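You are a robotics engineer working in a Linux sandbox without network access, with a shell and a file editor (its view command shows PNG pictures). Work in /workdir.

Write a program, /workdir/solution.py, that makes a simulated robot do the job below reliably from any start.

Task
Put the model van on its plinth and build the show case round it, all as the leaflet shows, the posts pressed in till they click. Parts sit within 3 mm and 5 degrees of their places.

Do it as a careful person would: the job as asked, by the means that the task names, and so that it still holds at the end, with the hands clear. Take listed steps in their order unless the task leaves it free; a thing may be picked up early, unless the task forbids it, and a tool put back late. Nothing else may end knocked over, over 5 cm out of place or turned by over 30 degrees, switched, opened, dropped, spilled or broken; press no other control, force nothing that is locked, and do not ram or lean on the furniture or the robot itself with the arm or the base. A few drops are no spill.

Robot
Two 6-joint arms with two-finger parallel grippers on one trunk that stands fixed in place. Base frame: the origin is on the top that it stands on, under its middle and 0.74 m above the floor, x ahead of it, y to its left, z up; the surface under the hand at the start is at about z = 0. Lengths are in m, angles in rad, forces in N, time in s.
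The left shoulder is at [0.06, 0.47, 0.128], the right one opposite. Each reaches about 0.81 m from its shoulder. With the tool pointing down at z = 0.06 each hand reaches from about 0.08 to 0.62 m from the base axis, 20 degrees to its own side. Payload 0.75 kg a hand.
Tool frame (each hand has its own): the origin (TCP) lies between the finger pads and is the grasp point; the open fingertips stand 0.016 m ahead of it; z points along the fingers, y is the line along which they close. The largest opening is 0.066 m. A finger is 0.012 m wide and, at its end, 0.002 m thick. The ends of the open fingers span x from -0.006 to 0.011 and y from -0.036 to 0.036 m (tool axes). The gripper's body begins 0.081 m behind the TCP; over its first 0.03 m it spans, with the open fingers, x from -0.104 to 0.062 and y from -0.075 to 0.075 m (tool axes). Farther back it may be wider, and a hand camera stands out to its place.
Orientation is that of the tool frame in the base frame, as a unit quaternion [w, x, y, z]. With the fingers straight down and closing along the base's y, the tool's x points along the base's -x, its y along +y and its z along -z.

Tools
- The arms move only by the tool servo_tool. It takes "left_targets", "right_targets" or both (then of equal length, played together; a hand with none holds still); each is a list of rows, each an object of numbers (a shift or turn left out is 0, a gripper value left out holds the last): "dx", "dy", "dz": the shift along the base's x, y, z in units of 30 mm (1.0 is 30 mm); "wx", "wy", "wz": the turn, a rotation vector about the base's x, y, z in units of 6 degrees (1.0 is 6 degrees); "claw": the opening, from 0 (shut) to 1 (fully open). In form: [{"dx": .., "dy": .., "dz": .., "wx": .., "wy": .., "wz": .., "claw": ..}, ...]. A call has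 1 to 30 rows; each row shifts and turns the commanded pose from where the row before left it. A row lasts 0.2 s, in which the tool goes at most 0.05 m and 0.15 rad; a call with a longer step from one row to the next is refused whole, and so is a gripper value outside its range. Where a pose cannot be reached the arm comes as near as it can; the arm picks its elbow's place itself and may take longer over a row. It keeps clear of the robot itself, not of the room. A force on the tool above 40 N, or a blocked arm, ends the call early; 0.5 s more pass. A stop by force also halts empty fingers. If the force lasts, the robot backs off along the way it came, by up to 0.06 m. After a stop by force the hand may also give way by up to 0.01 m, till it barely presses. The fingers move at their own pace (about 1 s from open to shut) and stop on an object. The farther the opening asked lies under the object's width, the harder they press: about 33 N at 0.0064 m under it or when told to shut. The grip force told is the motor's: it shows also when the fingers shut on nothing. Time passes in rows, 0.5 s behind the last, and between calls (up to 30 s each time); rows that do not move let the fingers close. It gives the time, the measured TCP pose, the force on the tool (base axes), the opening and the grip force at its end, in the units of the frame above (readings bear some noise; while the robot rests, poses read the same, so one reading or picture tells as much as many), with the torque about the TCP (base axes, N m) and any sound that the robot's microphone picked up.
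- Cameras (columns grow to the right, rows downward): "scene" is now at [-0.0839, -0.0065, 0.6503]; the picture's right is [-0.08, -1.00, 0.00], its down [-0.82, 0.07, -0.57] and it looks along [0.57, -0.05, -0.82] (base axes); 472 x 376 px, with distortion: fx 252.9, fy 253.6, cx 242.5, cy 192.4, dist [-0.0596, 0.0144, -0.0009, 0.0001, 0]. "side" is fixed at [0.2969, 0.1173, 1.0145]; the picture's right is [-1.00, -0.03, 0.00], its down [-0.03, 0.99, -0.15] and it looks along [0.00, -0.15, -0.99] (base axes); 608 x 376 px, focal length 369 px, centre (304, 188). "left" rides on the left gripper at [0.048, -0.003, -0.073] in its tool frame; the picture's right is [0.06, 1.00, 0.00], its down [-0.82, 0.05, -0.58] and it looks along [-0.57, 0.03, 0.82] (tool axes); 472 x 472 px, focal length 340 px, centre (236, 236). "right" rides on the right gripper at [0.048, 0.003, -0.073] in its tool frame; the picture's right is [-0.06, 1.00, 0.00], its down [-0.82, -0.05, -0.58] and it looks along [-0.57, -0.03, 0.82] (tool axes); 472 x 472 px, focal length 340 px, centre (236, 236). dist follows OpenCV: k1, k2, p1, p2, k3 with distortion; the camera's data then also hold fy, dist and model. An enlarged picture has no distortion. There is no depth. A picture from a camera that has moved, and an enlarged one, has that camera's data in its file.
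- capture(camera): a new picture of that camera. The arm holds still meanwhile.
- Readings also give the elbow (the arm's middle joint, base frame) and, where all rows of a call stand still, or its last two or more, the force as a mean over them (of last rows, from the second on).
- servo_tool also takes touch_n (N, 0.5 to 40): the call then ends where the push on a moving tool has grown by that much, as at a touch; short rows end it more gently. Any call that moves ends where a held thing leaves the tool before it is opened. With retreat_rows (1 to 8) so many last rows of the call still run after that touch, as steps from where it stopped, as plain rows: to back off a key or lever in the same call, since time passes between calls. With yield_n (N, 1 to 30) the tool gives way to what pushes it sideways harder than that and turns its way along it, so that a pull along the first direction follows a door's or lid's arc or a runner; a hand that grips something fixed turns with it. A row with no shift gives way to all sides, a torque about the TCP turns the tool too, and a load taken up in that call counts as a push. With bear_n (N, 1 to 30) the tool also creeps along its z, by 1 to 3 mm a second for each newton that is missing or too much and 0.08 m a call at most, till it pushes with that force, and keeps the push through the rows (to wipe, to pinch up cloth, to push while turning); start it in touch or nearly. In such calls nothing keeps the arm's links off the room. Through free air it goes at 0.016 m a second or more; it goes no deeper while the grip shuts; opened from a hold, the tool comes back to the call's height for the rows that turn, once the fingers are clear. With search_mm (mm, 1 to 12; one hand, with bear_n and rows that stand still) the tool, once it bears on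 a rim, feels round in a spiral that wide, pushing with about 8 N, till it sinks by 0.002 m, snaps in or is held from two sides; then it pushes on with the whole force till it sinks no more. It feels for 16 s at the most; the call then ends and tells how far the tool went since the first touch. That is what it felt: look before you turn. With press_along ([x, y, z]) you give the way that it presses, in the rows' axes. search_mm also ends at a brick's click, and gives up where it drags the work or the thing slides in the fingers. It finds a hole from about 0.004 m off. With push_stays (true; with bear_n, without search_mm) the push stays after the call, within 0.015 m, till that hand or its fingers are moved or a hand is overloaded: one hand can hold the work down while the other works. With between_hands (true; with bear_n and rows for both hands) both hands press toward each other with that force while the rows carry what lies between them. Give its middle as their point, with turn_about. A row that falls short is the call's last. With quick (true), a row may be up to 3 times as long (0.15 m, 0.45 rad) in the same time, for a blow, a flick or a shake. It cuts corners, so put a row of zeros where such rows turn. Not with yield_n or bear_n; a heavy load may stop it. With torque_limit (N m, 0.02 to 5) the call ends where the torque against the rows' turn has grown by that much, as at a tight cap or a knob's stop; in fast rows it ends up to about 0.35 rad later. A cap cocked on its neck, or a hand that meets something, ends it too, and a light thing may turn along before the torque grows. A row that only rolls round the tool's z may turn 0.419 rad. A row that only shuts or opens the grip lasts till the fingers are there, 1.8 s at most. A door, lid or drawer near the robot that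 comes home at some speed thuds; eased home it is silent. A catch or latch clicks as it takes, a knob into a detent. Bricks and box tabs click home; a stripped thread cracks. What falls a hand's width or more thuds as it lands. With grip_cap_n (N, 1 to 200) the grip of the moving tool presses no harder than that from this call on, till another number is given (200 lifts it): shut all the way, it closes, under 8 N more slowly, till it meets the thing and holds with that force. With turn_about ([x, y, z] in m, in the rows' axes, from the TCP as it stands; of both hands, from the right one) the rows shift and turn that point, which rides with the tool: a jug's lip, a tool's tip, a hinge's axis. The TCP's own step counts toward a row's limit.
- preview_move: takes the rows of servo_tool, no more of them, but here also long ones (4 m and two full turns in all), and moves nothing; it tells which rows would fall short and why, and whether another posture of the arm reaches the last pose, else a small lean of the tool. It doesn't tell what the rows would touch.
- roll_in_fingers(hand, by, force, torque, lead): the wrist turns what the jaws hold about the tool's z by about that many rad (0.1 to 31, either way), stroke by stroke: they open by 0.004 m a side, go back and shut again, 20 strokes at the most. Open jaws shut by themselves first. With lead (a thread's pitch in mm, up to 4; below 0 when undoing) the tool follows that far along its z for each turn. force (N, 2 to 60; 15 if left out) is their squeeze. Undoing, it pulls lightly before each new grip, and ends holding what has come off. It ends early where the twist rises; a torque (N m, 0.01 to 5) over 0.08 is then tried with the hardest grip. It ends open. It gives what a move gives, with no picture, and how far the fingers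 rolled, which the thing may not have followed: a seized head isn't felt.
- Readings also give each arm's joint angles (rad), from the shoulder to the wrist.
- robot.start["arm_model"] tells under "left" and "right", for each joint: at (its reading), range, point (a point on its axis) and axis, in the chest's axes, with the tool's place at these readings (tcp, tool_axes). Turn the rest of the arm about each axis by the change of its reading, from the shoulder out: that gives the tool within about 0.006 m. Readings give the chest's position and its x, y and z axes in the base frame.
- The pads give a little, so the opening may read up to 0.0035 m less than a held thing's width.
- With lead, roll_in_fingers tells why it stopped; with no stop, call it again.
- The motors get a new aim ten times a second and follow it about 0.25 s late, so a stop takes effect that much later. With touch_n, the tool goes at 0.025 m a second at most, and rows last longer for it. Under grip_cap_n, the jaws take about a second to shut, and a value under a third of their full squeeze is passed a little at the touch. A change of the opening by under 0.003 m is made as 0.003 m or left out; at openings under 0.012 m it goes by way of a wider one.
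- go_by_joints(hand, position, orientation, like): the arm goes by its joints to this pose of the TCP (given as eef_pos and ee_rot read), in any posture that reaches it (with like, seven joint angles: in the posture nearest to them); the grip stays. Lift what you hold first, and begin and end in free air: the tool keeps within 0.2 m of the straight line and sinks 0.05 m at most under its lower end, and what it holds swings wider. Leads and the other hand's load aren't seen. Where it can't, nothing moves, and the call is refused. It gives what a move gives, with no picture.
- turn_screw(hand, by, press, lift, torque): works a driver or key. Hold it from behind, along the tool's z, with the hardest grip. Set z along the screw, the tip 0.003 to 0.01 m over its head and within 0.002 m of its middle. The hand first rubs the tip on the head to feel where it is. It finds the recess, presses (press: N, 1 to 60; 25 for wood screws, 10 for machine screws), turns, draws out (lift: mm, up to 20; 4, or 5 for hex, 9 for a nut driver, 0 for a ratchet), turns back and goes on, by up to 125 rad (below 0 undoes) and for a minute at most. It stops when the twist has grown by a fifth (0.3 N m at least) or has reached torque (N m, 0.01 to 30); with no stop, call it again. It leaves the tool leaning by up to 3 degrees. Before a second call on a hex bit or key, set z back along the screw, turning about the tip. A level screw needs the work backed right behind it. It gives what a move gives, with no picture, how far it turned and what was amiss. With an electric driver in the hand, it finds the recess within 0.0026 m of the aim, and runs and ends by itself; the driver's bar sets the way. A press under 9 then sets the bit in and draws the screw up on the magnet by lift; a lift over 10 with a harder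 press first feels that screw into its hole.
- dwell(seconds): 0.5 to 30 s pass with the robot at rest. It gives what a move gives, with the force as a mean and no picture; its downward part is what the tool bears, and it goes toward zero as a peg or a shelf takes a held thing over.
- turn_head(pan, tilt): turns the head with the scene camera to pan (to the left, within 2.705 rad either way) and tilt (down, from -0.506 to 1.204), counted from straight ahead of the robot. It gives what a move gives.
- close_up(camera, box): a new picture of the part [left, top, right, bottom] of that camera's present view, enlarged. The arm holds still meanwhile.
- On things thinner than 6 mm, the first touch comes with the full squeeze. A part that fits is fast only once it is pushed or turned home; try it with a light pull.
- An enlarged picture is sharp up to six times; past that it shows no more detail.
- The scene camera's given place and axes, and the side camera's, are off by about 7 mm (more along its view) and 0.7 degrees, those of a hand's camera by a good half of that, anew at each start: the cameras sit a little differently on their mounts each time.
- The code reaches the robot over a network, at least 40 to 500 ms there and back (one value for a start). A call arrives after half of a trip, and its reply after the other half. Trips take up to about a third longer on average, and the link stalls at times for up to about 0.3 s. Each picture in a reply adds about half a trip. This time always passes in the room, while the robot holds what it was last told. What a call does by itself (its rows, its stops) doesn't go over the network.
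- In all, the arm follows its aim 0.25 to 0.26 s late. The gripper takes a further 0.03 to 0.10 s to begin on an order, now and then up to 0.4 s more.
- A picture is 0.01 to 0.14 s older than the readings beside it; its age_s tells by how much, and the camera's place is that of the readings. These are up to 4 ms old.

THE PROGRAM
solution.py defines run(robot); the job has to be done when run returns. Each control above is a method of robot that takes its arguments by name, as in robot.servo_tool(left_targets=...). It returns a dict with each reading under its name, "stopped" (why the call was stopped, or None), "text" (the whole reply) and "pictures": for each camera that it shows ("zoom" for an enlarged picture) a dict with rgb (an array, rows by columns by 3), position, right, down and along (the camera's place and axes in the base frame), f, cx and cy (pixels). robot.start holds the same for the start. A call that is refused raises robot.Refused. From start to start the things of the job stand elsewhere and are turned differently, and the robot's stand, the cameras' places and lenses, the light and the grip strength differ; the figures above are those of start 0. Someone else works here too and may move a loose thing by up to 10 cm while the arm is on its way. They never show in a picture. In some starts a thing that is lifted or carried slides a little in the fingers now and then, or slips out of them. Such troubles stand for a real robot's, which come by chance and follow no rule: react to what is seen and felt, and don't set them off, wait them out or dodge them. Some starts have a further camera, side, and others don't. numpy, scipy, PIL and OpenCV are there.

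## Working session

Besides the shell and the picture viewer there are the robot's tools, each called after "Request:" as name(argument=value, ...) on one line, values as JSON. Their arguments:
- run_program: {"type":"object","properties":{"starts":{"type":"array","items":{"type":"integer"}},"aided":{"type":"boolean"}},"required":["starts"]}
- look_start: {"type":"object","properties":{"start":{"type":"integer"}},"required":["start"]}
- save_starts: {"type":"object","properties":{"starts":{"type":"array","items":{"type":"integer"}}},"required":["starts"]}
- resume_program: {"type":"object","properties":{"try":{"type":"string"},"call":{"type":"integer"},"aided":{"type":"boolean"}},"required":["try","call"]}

Start 0 reads:
t: 0.0
left_eef_pos: [0.3398, 0.0931, 0.2233]
left_ee_rot: [-0.005, 0.003, 1.0, 0.007]
left_wrist_force: [0.5, -0.9, -0.1]
left_torque: [0.03, 0.05, 0.0]
left_opening: 0.066
left_grip_force: 0.0
left_joint angles: [0.932, 0.417, 0.0, 1.004, 0.0, 1.738, 0.927]
left_elbow: [0.165, 0.329, 0.378]
right_eef_pos: [0.3226, -0.1443, 0.2773]
right_ee_rot: [-0.004, -0.003, 1.0, -0.005]
right_wrist_force: [-0.7, -0.5, 0.0]
right_torque: [-0.04, 0.0, -0.04]
right_opening: 0.066
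right_grip_force: 0.1
right_joint angles: [0.892, 0.243, 0.0, 1.086, 0.0, 1.827, 0.887]
right_elbow: [0.142, -0.3689, 0.405]
chest position: [0.0001, 0.0001, 0.1279]
chest axes: [[1.0, 0.0, 0.0], [0.0, 1.0, 0.0], [0.0, 0.0, 1.0]]
head pan, tilt: [-0.086, 0.967]
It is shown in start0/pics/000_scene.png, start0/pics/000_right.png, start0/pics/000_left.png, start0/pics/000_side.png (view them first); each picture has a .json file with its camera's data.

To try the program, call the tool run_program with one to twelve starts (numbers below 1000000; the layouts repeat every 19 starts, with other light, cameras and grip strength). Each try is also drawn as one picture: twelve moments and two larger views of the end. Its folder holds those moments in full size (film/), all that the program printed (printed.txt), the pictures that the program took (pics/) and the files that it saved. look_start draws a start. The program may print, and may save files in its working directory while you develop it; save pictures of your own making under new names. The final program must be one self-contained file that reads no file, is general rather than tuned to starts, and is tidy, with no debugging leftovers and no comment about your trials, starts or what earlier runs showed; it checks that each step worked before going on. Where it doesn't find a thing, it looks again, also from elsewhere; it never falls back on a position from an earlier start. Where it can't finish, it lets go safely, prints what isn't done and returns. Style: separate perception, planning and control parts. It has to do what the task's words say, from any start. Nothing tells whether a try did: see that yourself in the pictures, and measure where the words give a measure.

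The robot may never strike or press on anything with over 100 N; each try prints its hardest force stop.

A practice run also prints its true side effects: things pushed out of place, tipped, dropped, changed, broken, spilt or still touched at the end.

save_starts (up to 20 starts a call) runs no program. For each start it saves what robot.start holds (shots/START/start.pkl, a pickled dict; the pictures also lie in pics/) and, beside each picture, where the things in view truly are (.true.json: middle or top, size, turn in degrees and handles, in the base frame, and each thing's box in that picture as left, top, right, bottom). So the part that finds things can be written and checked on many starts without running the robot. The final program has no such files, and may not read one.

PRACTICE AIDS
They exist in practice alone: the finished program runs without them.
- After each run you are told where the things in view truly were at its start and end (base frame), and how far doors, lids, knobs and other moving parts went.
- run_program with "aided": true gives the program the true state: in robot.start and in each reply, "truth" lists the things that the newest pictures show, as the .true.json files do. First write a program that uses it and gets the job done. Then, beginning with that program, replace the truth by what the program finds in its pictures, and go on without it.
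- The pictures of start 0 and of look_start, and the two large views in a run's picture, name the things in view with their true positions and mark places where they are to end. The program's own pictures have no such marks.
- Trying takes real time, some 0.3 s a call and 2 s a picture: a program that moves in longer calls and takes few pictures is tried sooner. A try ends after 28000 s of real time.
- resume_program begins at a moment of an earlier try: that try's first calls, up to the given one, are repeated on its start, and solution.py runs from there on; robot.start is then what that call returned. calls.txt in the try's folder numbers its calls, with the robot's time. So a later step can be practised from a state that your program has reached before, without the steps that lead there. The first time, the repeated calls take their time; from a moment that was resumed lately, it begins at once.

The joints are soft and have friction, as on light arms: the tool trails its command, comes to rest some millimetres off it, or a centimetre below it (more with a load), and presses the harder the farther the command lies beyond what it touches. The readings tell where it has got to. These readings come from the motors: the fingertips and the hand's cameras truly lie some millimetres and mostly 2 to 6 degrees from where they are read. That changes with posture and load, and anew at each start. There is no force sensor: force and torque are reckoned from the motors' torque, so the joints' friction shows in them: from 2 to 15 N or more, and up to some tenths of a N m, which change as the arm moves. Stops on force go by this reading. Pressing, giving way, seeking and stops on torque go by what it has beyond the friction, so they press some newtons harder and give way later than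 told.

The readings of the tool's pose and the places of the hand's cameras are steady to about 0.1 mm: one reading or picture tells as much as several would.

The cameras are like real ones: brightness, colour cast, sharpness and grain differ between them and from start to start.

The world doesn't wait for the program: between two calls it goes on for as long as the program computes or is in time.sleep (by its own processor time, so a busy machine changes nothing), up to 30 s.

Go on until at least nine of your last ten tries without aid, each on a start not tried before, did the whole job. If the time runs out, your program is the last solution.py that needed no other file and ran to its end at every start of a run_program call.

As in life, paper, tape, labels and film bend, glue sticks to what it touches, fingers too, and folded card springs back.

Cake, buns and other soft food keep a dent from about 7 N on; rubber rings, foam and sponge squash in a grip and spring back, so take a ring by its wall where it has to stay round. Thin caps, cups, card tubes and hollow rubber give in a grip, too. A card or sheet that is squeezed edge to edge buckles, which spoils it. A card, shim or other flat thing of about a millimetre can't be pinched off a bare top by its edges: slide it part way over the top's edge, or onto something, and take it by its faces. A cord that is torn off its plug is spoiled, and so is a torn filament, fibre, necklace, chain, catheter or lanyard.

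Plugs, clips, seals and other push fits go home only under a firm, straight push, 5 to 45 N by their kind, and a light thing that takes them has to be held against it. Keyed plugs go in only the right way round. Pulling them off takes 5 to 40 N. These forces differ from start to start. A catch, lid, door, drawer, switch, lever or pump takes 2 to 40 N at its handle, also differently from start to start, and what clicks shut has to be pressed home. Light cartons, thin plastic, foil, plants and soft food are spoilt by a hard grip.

```bash
cd /workdir; ls -laR . | head -50; cat start0/pics/*.json; nproc; free -g; python3 -V; pip list 2>/dev/null
```

```text
.:
total 16
drwxr-xr-x  4 agent agent 4096 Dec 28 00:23 .
drwxr-xr-x 22 root  root  4096 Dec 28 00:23 ..
drwxr-xr-x  2 agent agent 4096 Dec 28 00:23 pics
drwxr-xr-x  3 agent agent 4096 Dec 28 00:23 start0

./pics:
total 8
drwxr-xr-x 2 agent agent 4096 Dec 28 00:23 .
drwxr-xr-x 4 agent agent 4096 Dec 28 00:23 ..

./start0:
total 12
drwxr-xr-x 3 agent agent 4096 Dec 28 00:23 .
drwxr-xr-x 4 agent agent 4096 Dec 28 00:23 ..
drwxr-xr-x 2 agent agent 4096 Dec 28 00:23 pics

./start0/pics:
total 1260
drwxr-xr-x 2 agent agent   4096 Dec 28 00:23 .
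drwxr-xr-x 3 agent agent   4096 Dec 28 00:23 ..
-rw-r--r-- 1 agent agent    197 Jan  1  1970 000_left.json
-rw-r--r-- 1 agent agent 284770 Jan  1  1970 000_left.png
-rw-r--r-- 1 agent agent    196 Jan  1  1970 000_right.json
-rw-r--r-- 1 agent agent 318155 Jan  1  1970 000_right.png
-rw-r--r-- 1 agent agent    280 Jan  1  1970 000_scene.json
-rw-r--r-- 1 agent agent 280123 Jan  1  1970 000_scene.png
-rw-r--r-- 1 agent agent    199 Jan  1  1970 000_side.json
-rw-r--r-- 1 agent agent 374004 Jan  1  1970 000_side.png
{"position": [0.2929, 0.0898, 0.2967], "right": [-0.0543, 0.9984, 0.0143], "down": [0.8229, 0.0367, 0.567], "along": [0.5657, 0.0426, -0.8236], "f": 339.5, "cx": 236.0, "cy": 236.0, "age_s": 0.074}{"position": [0.2763, -0.1416, 0.3512], "right": [0.0553, 0.9985, -0.01], "down": [0.822, -0.0398, 0.5682], "along": [0.567, -0.0397, -0.8228], "f": 339.5, "cx": 236.0, "cy": 236.0, "age_s": 0.09}{"position": [-0.0839, -0.0065, 0.6503], "right": [-0.0849, -0.9964, 0.0], "down": [-0.8203, 0.0699, -0.5676], "along": [0.5656, -0.0482, -0.8233], "f": 252.9, "cx": 242.5, "cy": 192.4, "fy": 253.6, "dist": [-0.0596, 0.0144, -0.0009, 0.0001, 0], "model": "radial", "age_s": 0.096}{"position": [0.2969, 0.1173, 1.0145], "right": [-0.9995, -0.0315, 0.0], "down": [-0.0312, 0.9883, -0.1496], "along": [0.0047, -0.1495, -0.9888], "f": 369.4, "cx": 304.0, "cy": 188.0, "age_s": 0.078}2
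               total        used        free      shared  buff/cache   available
Mem:               3           0           3           0           0           3
Swap:              0           0           0
Python 3.13.15
```

View /workdir/start0/pics/000_scene.png

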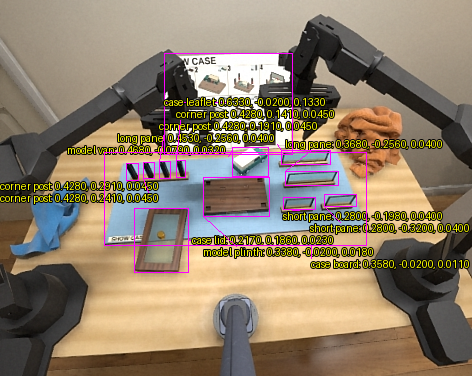

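View /workdir/start0/pics/000_right.png

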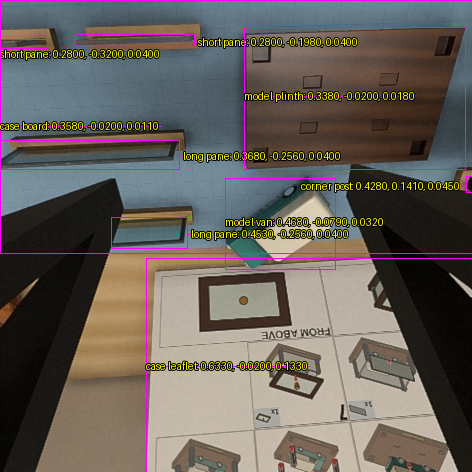

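View /workdir/start0/pics/000_left.png

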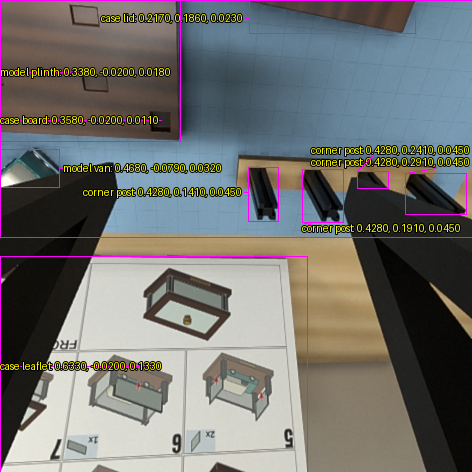

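View /workdir/start0/pics/000_side.png

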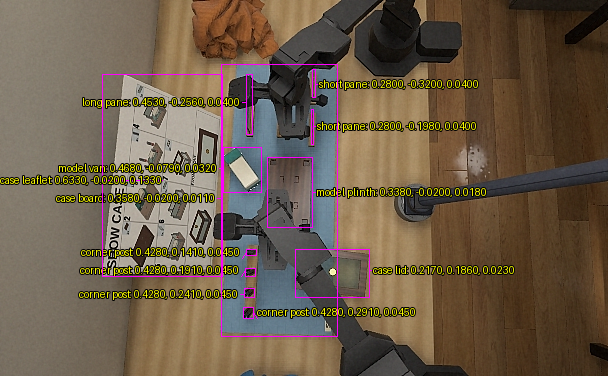

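Request:
save_starts(starts=[0,1,2,3,4,5,6,7,8,9,10,11,12,13,14,15,16,17,18])

```text
shots/0: start.pkl, pics/000_scene.true.json, pics/000_right.true.json, pics/000_left.true.json, pics/000_side.true.json
shots/1: start.pkl, pics/000_scene.true.json, pics/000_right.true.json, pics/000_left.true.json, pics/000_side.true.json
shots/2: start.pkl, pics/000_scene.true.json, pics/000_right.true.json, pics/000_left.true.json, pics/000_side.true.json
shots/3: start.pkl, pics/000_scene.true.json, pics/000_right.true.json, pics/000_left.true.json, pics/000_side.true.json
shots/4: start.pkl, pics/000_scene.true.json, pics/000_right.true.json, pics/000_left.true.json, pics/000_side.true.json
shots/5: start.pkl, pics/000_scene.true.json, pics/000_right.true.json, pics/000_left.true.json, pics/000_side.true.json
shots/6: start.pkl, pics/000_scene.true.json, pics/000_right.true.json, pics/000_left.true.json, pics/000_side.true.json
shots/7: start.pkl, pics/000_scene.true.json, pics/000_right.true.json, pics/000_left.true.json, pics/000_side.true.json
shots/8: start.pkl, pics/000_scene.true.json, pics/000_right.true.json, pics/000_left.true.json, pics/000_side.true.json
shots/9: start.pkl, pics/000_scene.true.json, pics/000_right.true.json, pics/000_left.true.json, pics/000_side.true.json
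shots/10: start.pkl, pics/000_scene.true.json, pics/000_right.true.json, pics/000_left.true.json, pics/000_side.true.json
shots/11: start.pkl, pics/000_scene.true.json, pics/000_right.true.json, pics/000_left.true.json, pics/000_side.true.json
shots/12: start.pkl, pics/000_scene.true.json, pics/000_right.true.json, pics/000_left.true.json, pics/000_side.true.json
shots/13: start.pkl, pics/000_scene.true.json, pics/000_right.true.json, pics/000_left.true.json, pics/000_side.true.json
shots/14: start.pkl, pics/000_scene.true.json, pics/000_right.true.json, pics/000_left.true.json, pics/000_side.true.json
shots/15: start.pkl, pics/000_scene.true.json, pics/000_right.true.json, pics/000_left.true.json, pics/000_side.true.json
shots/16: start.pkl, pics/000_scene.true.json, pics/000_right.true.json, pics/000_left.true.json, pics/000_side.true.json
shots/17: start.pkl, pics/000_scene.true.json, pics/000_right.true.json, pics/000_left.true.json, pics/000_side.true.json
shots/18: start.pkl, pics/000_scene.true.json, pics/000_right.true.json, pics/000_left.true.json, pics/000_side.true.json
```

Request:
look_start(start=1)

```text
t: 0.0
left_eef_pos: [0.3352, 0.1092, 0.2232]
left_ee_rot: [-0.005, 0.003, 1.0, 0.007]
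left_wrist_force: [0.8, 0.4, 0.8]
left_torque: [0.03, 0.02, -0.01]
left_opening: 0.0659
left_grip_force: 0.0
left_joint angles: [0.92, 0.351, 0.0, 1.108, 0.0, 1.7, 0.913]
left_elbow: [0.1558, 0.3441, 0.389]
right_eef_pos: [0.3272, -0.1308, 0.2235]
right_ee_rot: [-0.005, -0.003, 1.0, -0.006]
right_wrist_force: [0.7, 0.0, 0.1]
right_torque: [-0.02, 0.0, 0.0]
right_opening: 0.0659
right_grip_force: 0.0
right_joint angles: [0.904, 0.264, 0.0, 1.237, 0.0, 1.658, 0.897]
right_elbow: [0.1441, -0.3631, 0.4019]
chest position: [-0.0002, 0.0002, 0.128]
chest axes: [[1.0, 0.0, 0.0], [0.0, 1.0, 0.0], [0.0, 0.0, 1.0]]
head pan, tilt: [0.065, 1.011]
pictures: runs/002_start1/pics/000_scene.png, runs/002_start1/pics/000_right.png, runs/002_start1/pics/000_left.png, runs/002_start1/pics/000_side.png
```

```bash
cd /workdir; cat shots/0/pics/000_scene.true.json; echo; python3 -c "
import pickle
d=pickle.load(open('shots/0/start.pkl','rb'))
for k,v in d.items():
    if k=='pictures':
        for c,p in v.items(): print(c,{a:(b if a!='rgb' else b.shape) for a,b in p.items()})
    else: print(k,':',v)
"; python3 -c "import cv2,scipy,numpy,PIL;print(cv2.__version__,scipy.__version__,numpy.__version__)"; python3 -c "import mujoco" ; python3 -c "import matplotlib"; which gcc g++ cc
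```

```text
{"time_s": 0.0, "things": [{"name": "model van", "centre": [0.468, -0.079, 0.032], "size": [0.121, 0.048, 0.047], "yaw": 128.0, "tilt": 0, "foot_top_z": [0.008, 0.055], "box": [232, 147, 268, 176]}, {"name": "long pane", "centre": [0.368, -0.256, 0.04], "size": [0.152, 0.003, 0.061], "yaw": -90.0, "tilt": 0, "foot_top_z": [0.009, 0.07], "box": [285, 171, 338, 185]}, {"name": "short pane", "centre": [0.28, -0.198, 0.04], "size": [0.082, 0.003, 0.061], "yaw": -90.0, "tilt": 0, "foot_top_z": [0.009, 0.07], "box": [283, 198, 315, 209]}, {"name": "long pane", "centre": [0.453, -0.256, 0.04], "size": [0.152, 0.003, 0.061], "yaw": -90.0, "tilt": 0, "foot_top_z": [0.009, 0.07], "box": [281, 150, 330, 164]}, {"name": "short pane", "centre": [0.28, -0.32, 0.04], "size": [0.082, 0.003, 0.061], "yaw": -90.0, "tilt": 0, "foot_top_z": [0.009, 0.07], "box": [324, 194, 356, 206]}, {"name": "case lid", "centre": [0.217, 0.186, 0.023], "size": [0.182, 0.112, 0.03], "yaw": -5.0, "tilt": 0, "foot_top_z": [0.008, 0.039], "box": [134, 208, 188, 272]}, {"name": "corner post", "centre": [0.428, 0.291, 0.045], "size": [0.014, 0.014, 0.072], "yaw": -90.0, "tilt": 0, "foot_top_z": [0.009, 0.081], "box": [126, 163, 138, 180]}, {"name": "corner post", "centre": [0.428, 0.241, 0.045], "size": [0.014, 0.014, 0.072], "yaw": -90.0, "tilt": 0, "foot_top_z": [0.009, 0.081], "box": [143, 162, 154, 178]}, {"name": "corner post", "centre": [0.428, 0.191, 0.045], "size": [0.014, 0.014, 0.072], "yaw": -90.0, "tilt": 0, "foot_top_z": [0.009, 0.081], "box": [159, 161, 170, 178]}, {"name": "corner post", "centre": [0.428, 0.141, 0.045], "size": [0.014, 0.014, 0.072], "yaw": -90.0, "tilt": 0, "foot_top_z": [0.009, 0.081], "box": [176, 160, 185, 177]}, {"name": "model plinth", "centre": [0.338, -0.02,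 0.018], "size": [0.188, 0.118, 0.02], "yaw": -90.0, "tilt": 0, "foot_top_z": [0.008, 0.028], "box": [203, 177, 269, 216]}, {"name": "case board", "centre": [0.358, -0.02, 0.011], "size": [0.74, 0.29, 0.021], "yaw": -90.0, "tilt": 0, "foot_top_z": [0.0, 0.021], "box": [104, 152, 366, 245]}, {"name": "case leaflet", "centre": [0.633, -0.02, 0.133], "size": [0.42, 0.193, 0.265], "yaw": -90.0, "tilt": 0, "foot_top_z": [0.0, 0.265], "box": [164, 53, 292, 154]}]}
stopped : None
text : t: 0.0
left_eef_pos: [0.3398, 0.0931, 0.2233]
left_ee_rot: [-0.005, 0.003, 1.0, 0.007]
left_wrist_force: [0.5, -0.9, -0.1]
left_torque: [0.03, 0.05, 0.0]
left_opening: 0.066
left_grip_force: 0.0
left_joint angles: [0.932, 0.417, 0.0, 1.004, 0.0, 1.738, 0.927]
left_elbow: [0.165, 0.329, 0.378]
right_eef_pos: [0.3226, -0.1443, 0.2773]
right_ee_rot: [-0.004, -0.003, 1.0, -0.005]
right_wrist_force: [-0.7, -0.5, 0.0]
right_torque: [-0.04, 0.0, -0.04]
right_opening: 0.066
right_grip_force: 0.1
right_joint angles: [0.892, 0.243, 0.0, 1.086, 0.0, 1.827, 0.887]
right_elbow: [0.142, -0.3689, 0.405]
chest position: [0.0001, 0.0001, 0.1279]
chest axes: [[1.0, 0.0, 0.0], [0.0, 1.0, 0.0], [0.0, 0.0, 1.0]]
head pan, tilt: [-0.086, 0.967]
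t : 0.0
left_eef_pos : [0.3398, 0.0931, 0.2233]
left_ee_rot : [-0.005, 0.003, 1.0, 0.007]
left_wrist_force : [0.5, -0.9, -0.1]
left_torque : [0.03, 0.05, 0.0]
left_opening : 0.066
left_grip_force : 0.0
left_joint angles : [0.932, 0.417, 0.0, 1.004, 0.0, 1.738, 0.927]
left_elbow : [0.165, 0.329, 0.378]
right_eef_pos : [0.3226, -0.1443, 0.2773]
right_ee_rot : [-0.004, -0.003, 1.0, -0.005]
right_wrist_force : [-0.7, -0.5, 0.0]
right_torque : [-0.04, 0.0, -0.04]
right_opening : 0.066
right_grip_force : 0.1
right_joint angles : [0.892, 0.243, 0.0, 1.086, 0.0, 1.827, 0.887]
right_elbow : [0.142, -0.3689, 0.405]
chest position : [0.0001, 0.0001, 0.1279]
chest axes : [[1.0, 0.0, 0.0], [0.0, 1.0, 0.0], [0.0, 0.0, 1.0]]
head pan, tilt : [-0.086, 0.967]
scene {'position': array([-0.0839, -0.0065,  0.6503]), 'right': array([-0.0849, -0.9964,  0.    ]), 'down': array([-0.8203,  0.0699, -0.5676]), 'along': array([ 0.5656, -0.0482, -0.8233]), 'f': 252.9, 'cx': 242.5, 'cy': 192.4, 'fy': 253.6, 'dist': array([-0.0596,  0.0144, -0.0009,  0.0001,  0.    ]), 'model': 'radial', 'age_s': 0.096, 'rgb': (376, 472, 3)}
right {'position': array([ 0.2763, -0.1416,  0.3512]), 'right': array([ 0.0553,  0.9985, -0.01  ]), 'down': array([ 0.822 , -0.0398,  0.5682]), 'along': array([ 0.567 , -0.0397, -0.8228]), 'f': 339.5, 'cx': 236.0, 'cy': 236.0, 'age_s': 0.09, 'rgb': (472, 472, 3)}
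left {'position': array([0.2929, 0.0898, 0.2967]), 'right': array([-0.0543,  0.9984,  0.0143]), 'down': array([0.8229, 0.0367, 0.567 ]), 'along': array([ 0.5657,  0.0426, -0.8236]), 'f': 339.5, 'cx': 236.0, 'cy': 236.0, 'age_s': 0.074, 'rgb': (472, 472, 3)}
side {'position': array([0.2969, 0.1173, 1.0145]), 'right': array([-0.9995, -0.0315,  0.    ]), 'down': array([-0.0312,  0.9883, -0.1496]), 'along': array([ 0.0047, -0.1495, -0.9888]), 'f': 369.4, 'cx': 304.0, 'cy': 188.0, 'age_s': 0.078, 'rgb': (376, 608, 3)}
arm_model : {'left': {'at': [0.93201, 0.41766, 0.0, 1.00339, 0.00052, 1.73782, 0.9266], 'range': [[-3.05433, 3.05433], [-1.81514, 1.22173], [0.0, 0.0], [0.03491, 3.10669], [-3.05433, 3.05433], [-1.8326, 2.19911], [-3.05433, 3.05433]], 'point': [[0.06, 0.47, -0.048], [0.06, 0.47, 0.0], [0.06, 0.47, 0.0], [0.165, 0.3286, 0.2501], [0.2829, 0.1698, 0.2799], [0.3419, 0.0905, 0.2948], [0.3407, 0.0919, 0.1901]], 'axis': [[0.0, 0.0, -1.0], [0.8028, 0.5962, 0.0], [0.0, 0.0, 0.0], [0.8028, 0.5962, 0.0], [-0.5896, 0.7938, -0.1491], [0.8029, 0.5962, -0.0005], [0.0107, -0.0137, 0.9998]], 'slides': [False, False, False, False, False, False, False], 'tcp': [0.3398, 0.0932, 0.0951], 'tool_axes': [[-0.9999, 0.0047, 0.01], [0.0048, 0.9999, 0.0136], [-0.0099, 0.0137, -0.9999]]}, 'right': {'at': [0.89239, 0.24278, 0.0, 1.08525, 0.00087, 1.82701, 0.8868], 'range': [[-3.05433, 3.05433], [-1.81514, 1.22173], [0.0, 0.0], [0.03491, 3.10669], [-3.05433, 3.05433], [-1.8326, 2.19911], [-3.05433, 3.05433]], 'point': [[0.06, -0.47, -0.048], [0.06, -0.47, 0.0], [0.06, -0.47, 0.0], [0.1415, -0.3688, 0.2769], [0.2634, -0.2177, 0.325], [0.3243, -0.1421, 0.3491], [0.3233, -0.1432, 0.2443]], 'axis': [[0.0, 0.0, 1.0], [-0.7786, 0.6275, 0.0], [0.0, 0.0, 0.0], [-0.7786, 0.6275, 0.0], [0.6091, 0.7558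, 0.2405], [-0.7787, 0.6274, 0.0008], [-0.0091, -0.01, -0.9999]], 'slides': [False, False, False, False, False, False, False], 'tcp': [0.3225, -0.1441, 0.1493], 'tool_axes': [[-1.0, -0.0051, 0.0083], [-0.0051, 0.9999, -0.0099], [-0.0083, -0.01, -0.9999]]}}
4.12.0 1.16.1 2.3.5Traceback (most recent call last):
  File "<string>", line 1, in <module>
    import matplotlib
ModuleNotFoundError: No module named 'matplotlib'
which: no gcc in (/usr/local/sbin:/usr/local/bin:/usr/sbin:/usr/bin:/sbin:/bin)
which: no g++ in (/usr/local/sbin:/usr/local/bin:/usr/sbin:/usr/bin:/sbin:/bin)
which: no cc in (/usr/local/sbin:/usr/local/bin:/usr/sbin:/usr/bin:/sbin:/bin)
```

View /workdir/runs/002_start1/pics/000_scene.png

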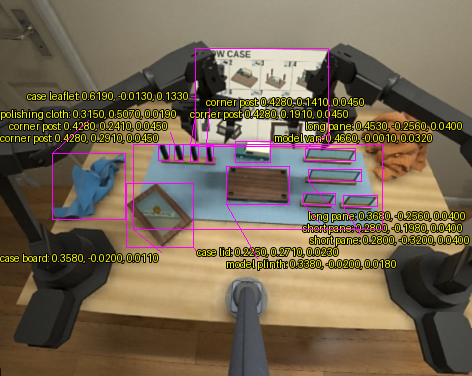

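```bash
cd /workdir; cat > summ.py <<'E'
import json,pickle,glob
for s in range(19):
    th={}
    for f in glob.glob(f'shots/{s}/pics/*.true.json'):
        for t in json.load(open(f))['things']:
            th[(t['name'],tuple(t['centre']))]=t
    d=pickle.load(open(f'shots/{s}/start.pkl','rb'))
    print('==',s,d['left_eef_pos'],d['right_eef_pos'],d['chest position'],d['head pan, tilt'], d['scene']['position'] if 'scene' in d else None, d['arm_model']['left']['point'][1],[k for k in d if k in('side','pictures')])
    for k in sorted(th):
        t=th[k]; print('   ',t['name'],t['centre'],t['size'],t['yaw'],t['tilt'],t['foot_top_z'], {a:b for a,b in t.items() if a not in('name','centre','size','yaw','tilt','foot_top_z','box')} or '')
E
python3 summ.py | head -150
```

```text
== 0 [0.3398, 0.0931, 0.2233] [0.3226, -0.1443, 0.2773] [0.0001, 0.0001, 0.1279] [-0.086, 0.967] None [0.06, 0.47, 0.0] ['pictures']
    case board [0.358, -0.02, 0.011] [0.74, 0.29, 0.021] -90.0 0 [0.0, 0.021] 
    case leaflet [0.633, -0.02, 0.133] [0.42, 0.193, 0.265] -90.0 0 [0.0, 0.265] 
    case lid [0.217, 0.186, 0.023] [0.182, 0.112, 0.03] -5.0 0 [0.008, 0.039] 
    corner post [0.428, 0.141, 0.045] [0.014, 0.014, 0.072] -90.0 0 [0.009, 0.081] 
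    corner post [0.428, 0.191, 0.045] [0.014, 0.014, 0.072] -90.0 0 [0.009, 0.081] 
    corner post [0.428, 0.241, 0.045] [0.014, 0.014, 0.072] -90.0 0 [0.009, 0.081] 
    corner post [0.428, 0.291, 0.045] [0.014, 0.014, 0.072] -90.0 0 [0.009, 0.081] 
    long pane [0.368, -0.256, 0.04] [0.152, 0.003, 0.061] -90.0 0 [0.009, 0.07] 
    long pane [0.453, -0.256, 0.04] [0.152, 0.003, 0.061] -90.0 0 [0.009, 0.07] 
    model plinth [0.338, -0.02, 0.018] [0.188, 0.118, 0.02] -90.0 0 [0.008, 0.028] 
    model van [0.468, -0.079, 0.032] [0.121, 0.048, 0.047] 128.0 0 [0.008, 0.055] 
    short pane [0.28, -0.32, 0.04] [0.082, 0.003, 0.061] -90.0 0 [0.009, 0.07] 
    short pane [0.28, -0.198, 0.04] [0.082, 0.003, 0.061] -90.0 0 [0.009, 0.07] 
== 1 [0.3352, 0.1092, 0.2232] [0.3272, -0.1308, 0.2235] [-0.0002, 0.0002, 0.128] [0.065, 1.011] None [0.06, 0.47, 0.0] ['pictures']
    case board [0.358, -0.02, 0.011] [0.74, 0.29, 0.021] -90.0 0 [0.0, 0.021] 
    case leaflet [0.619, -0.013, 0.133] [0.42, 0.193, 0.265] -89.0 0 [0.0, 0.265] 
    case lid [0.225, 0.271, 0.023] [0.182, 0.112, 0.03] 48.0 0 [0.008, 0.039] 
    corner post [0.428, 0.141, 0.045] [0.014, 0.014, 0.072] -90.0 0 [0.009, 0.081] 
    corner post [0.428, 0.191, 0.045] [0.014, 0.014, 0.072] -90.0 0 [0.009, 0.081] 
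    corner post [0.428, 0.241, 0.045] [0.014, 0.014, 0.072] -90.0 0 [0.009, 0.081] 
    corner post [0.428, 0.291, 0.045] [0.014, 0.014, 0.072] -90.0 0 [0.009, 0.081] 
    long pane [0.368, -0.256, 0.04] [0.152, 0.003, 0.061] -90.0 0 [0.009, 0.07] 
    long pane [0.453, -0.256, 0.04] [0.152, 0.003, 0.061] -90.0 0 [0.009, 0.07] 
    model plinth [0.338, -0.02, 0.018] [0.188, 0.118, 0.02] -90.0 0 [0.008, 0.028] 
    model van [0.466, -0.001, 0.032] [0.121, 0.048, 0.047] -96.0 0 [0.008, 0.055] Traceback (most recent call last):
  File "/workdir/summ.py", line 10, in <module>
    t=th[k]; print('   ',t['name'],t['centre'],t['size'],t['yaw'],t['tilt'],t['foot_top_z'], {a:b for a,b in t.items() if a not in('name','centre','size','yaw','tilt','foot_top_z','box')} or '')
                                               ~^^^^^^^^
KeyError: 'size'
```

```bash
cd /workdir; python3 - <<'E'
import cv2,numpy as np
ims=[cv2.imread(f'shots/{s}/pics/000_scene.png') for s in range(19)]
print([i.shape for i in ims])
ims=[cv2.resize(i,(472,376)) for i in ims]
ims.append(ims[0]*0)
for k in range(2):
    sub=ims[k*12:k*12+12]
    while len(sub)%4: sub.append(ims[-1])
    cv2.imwrite(f'pics/mont{k}.png',np.vstack([np.hstack(sub[i:i+4]) for i in range(0,len(sub),4)]))
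E
```

```text
[(376, 472, 3), (376, 472, 3), (376, 472, 3), (376, 472, 3), (376, 472, 3), (376, 472, 3), (376, 472, 3), (376, 472, 3), (376, 472, 3), (376, 472, 3), (376, 472, 3), (376, 472, 3), (376, 472, 3), (376, 472, 3), (376, 472, 3), (376, 472, 3), (376, 472, 3), (376, 472, 3), (376, 472, 3)]
```

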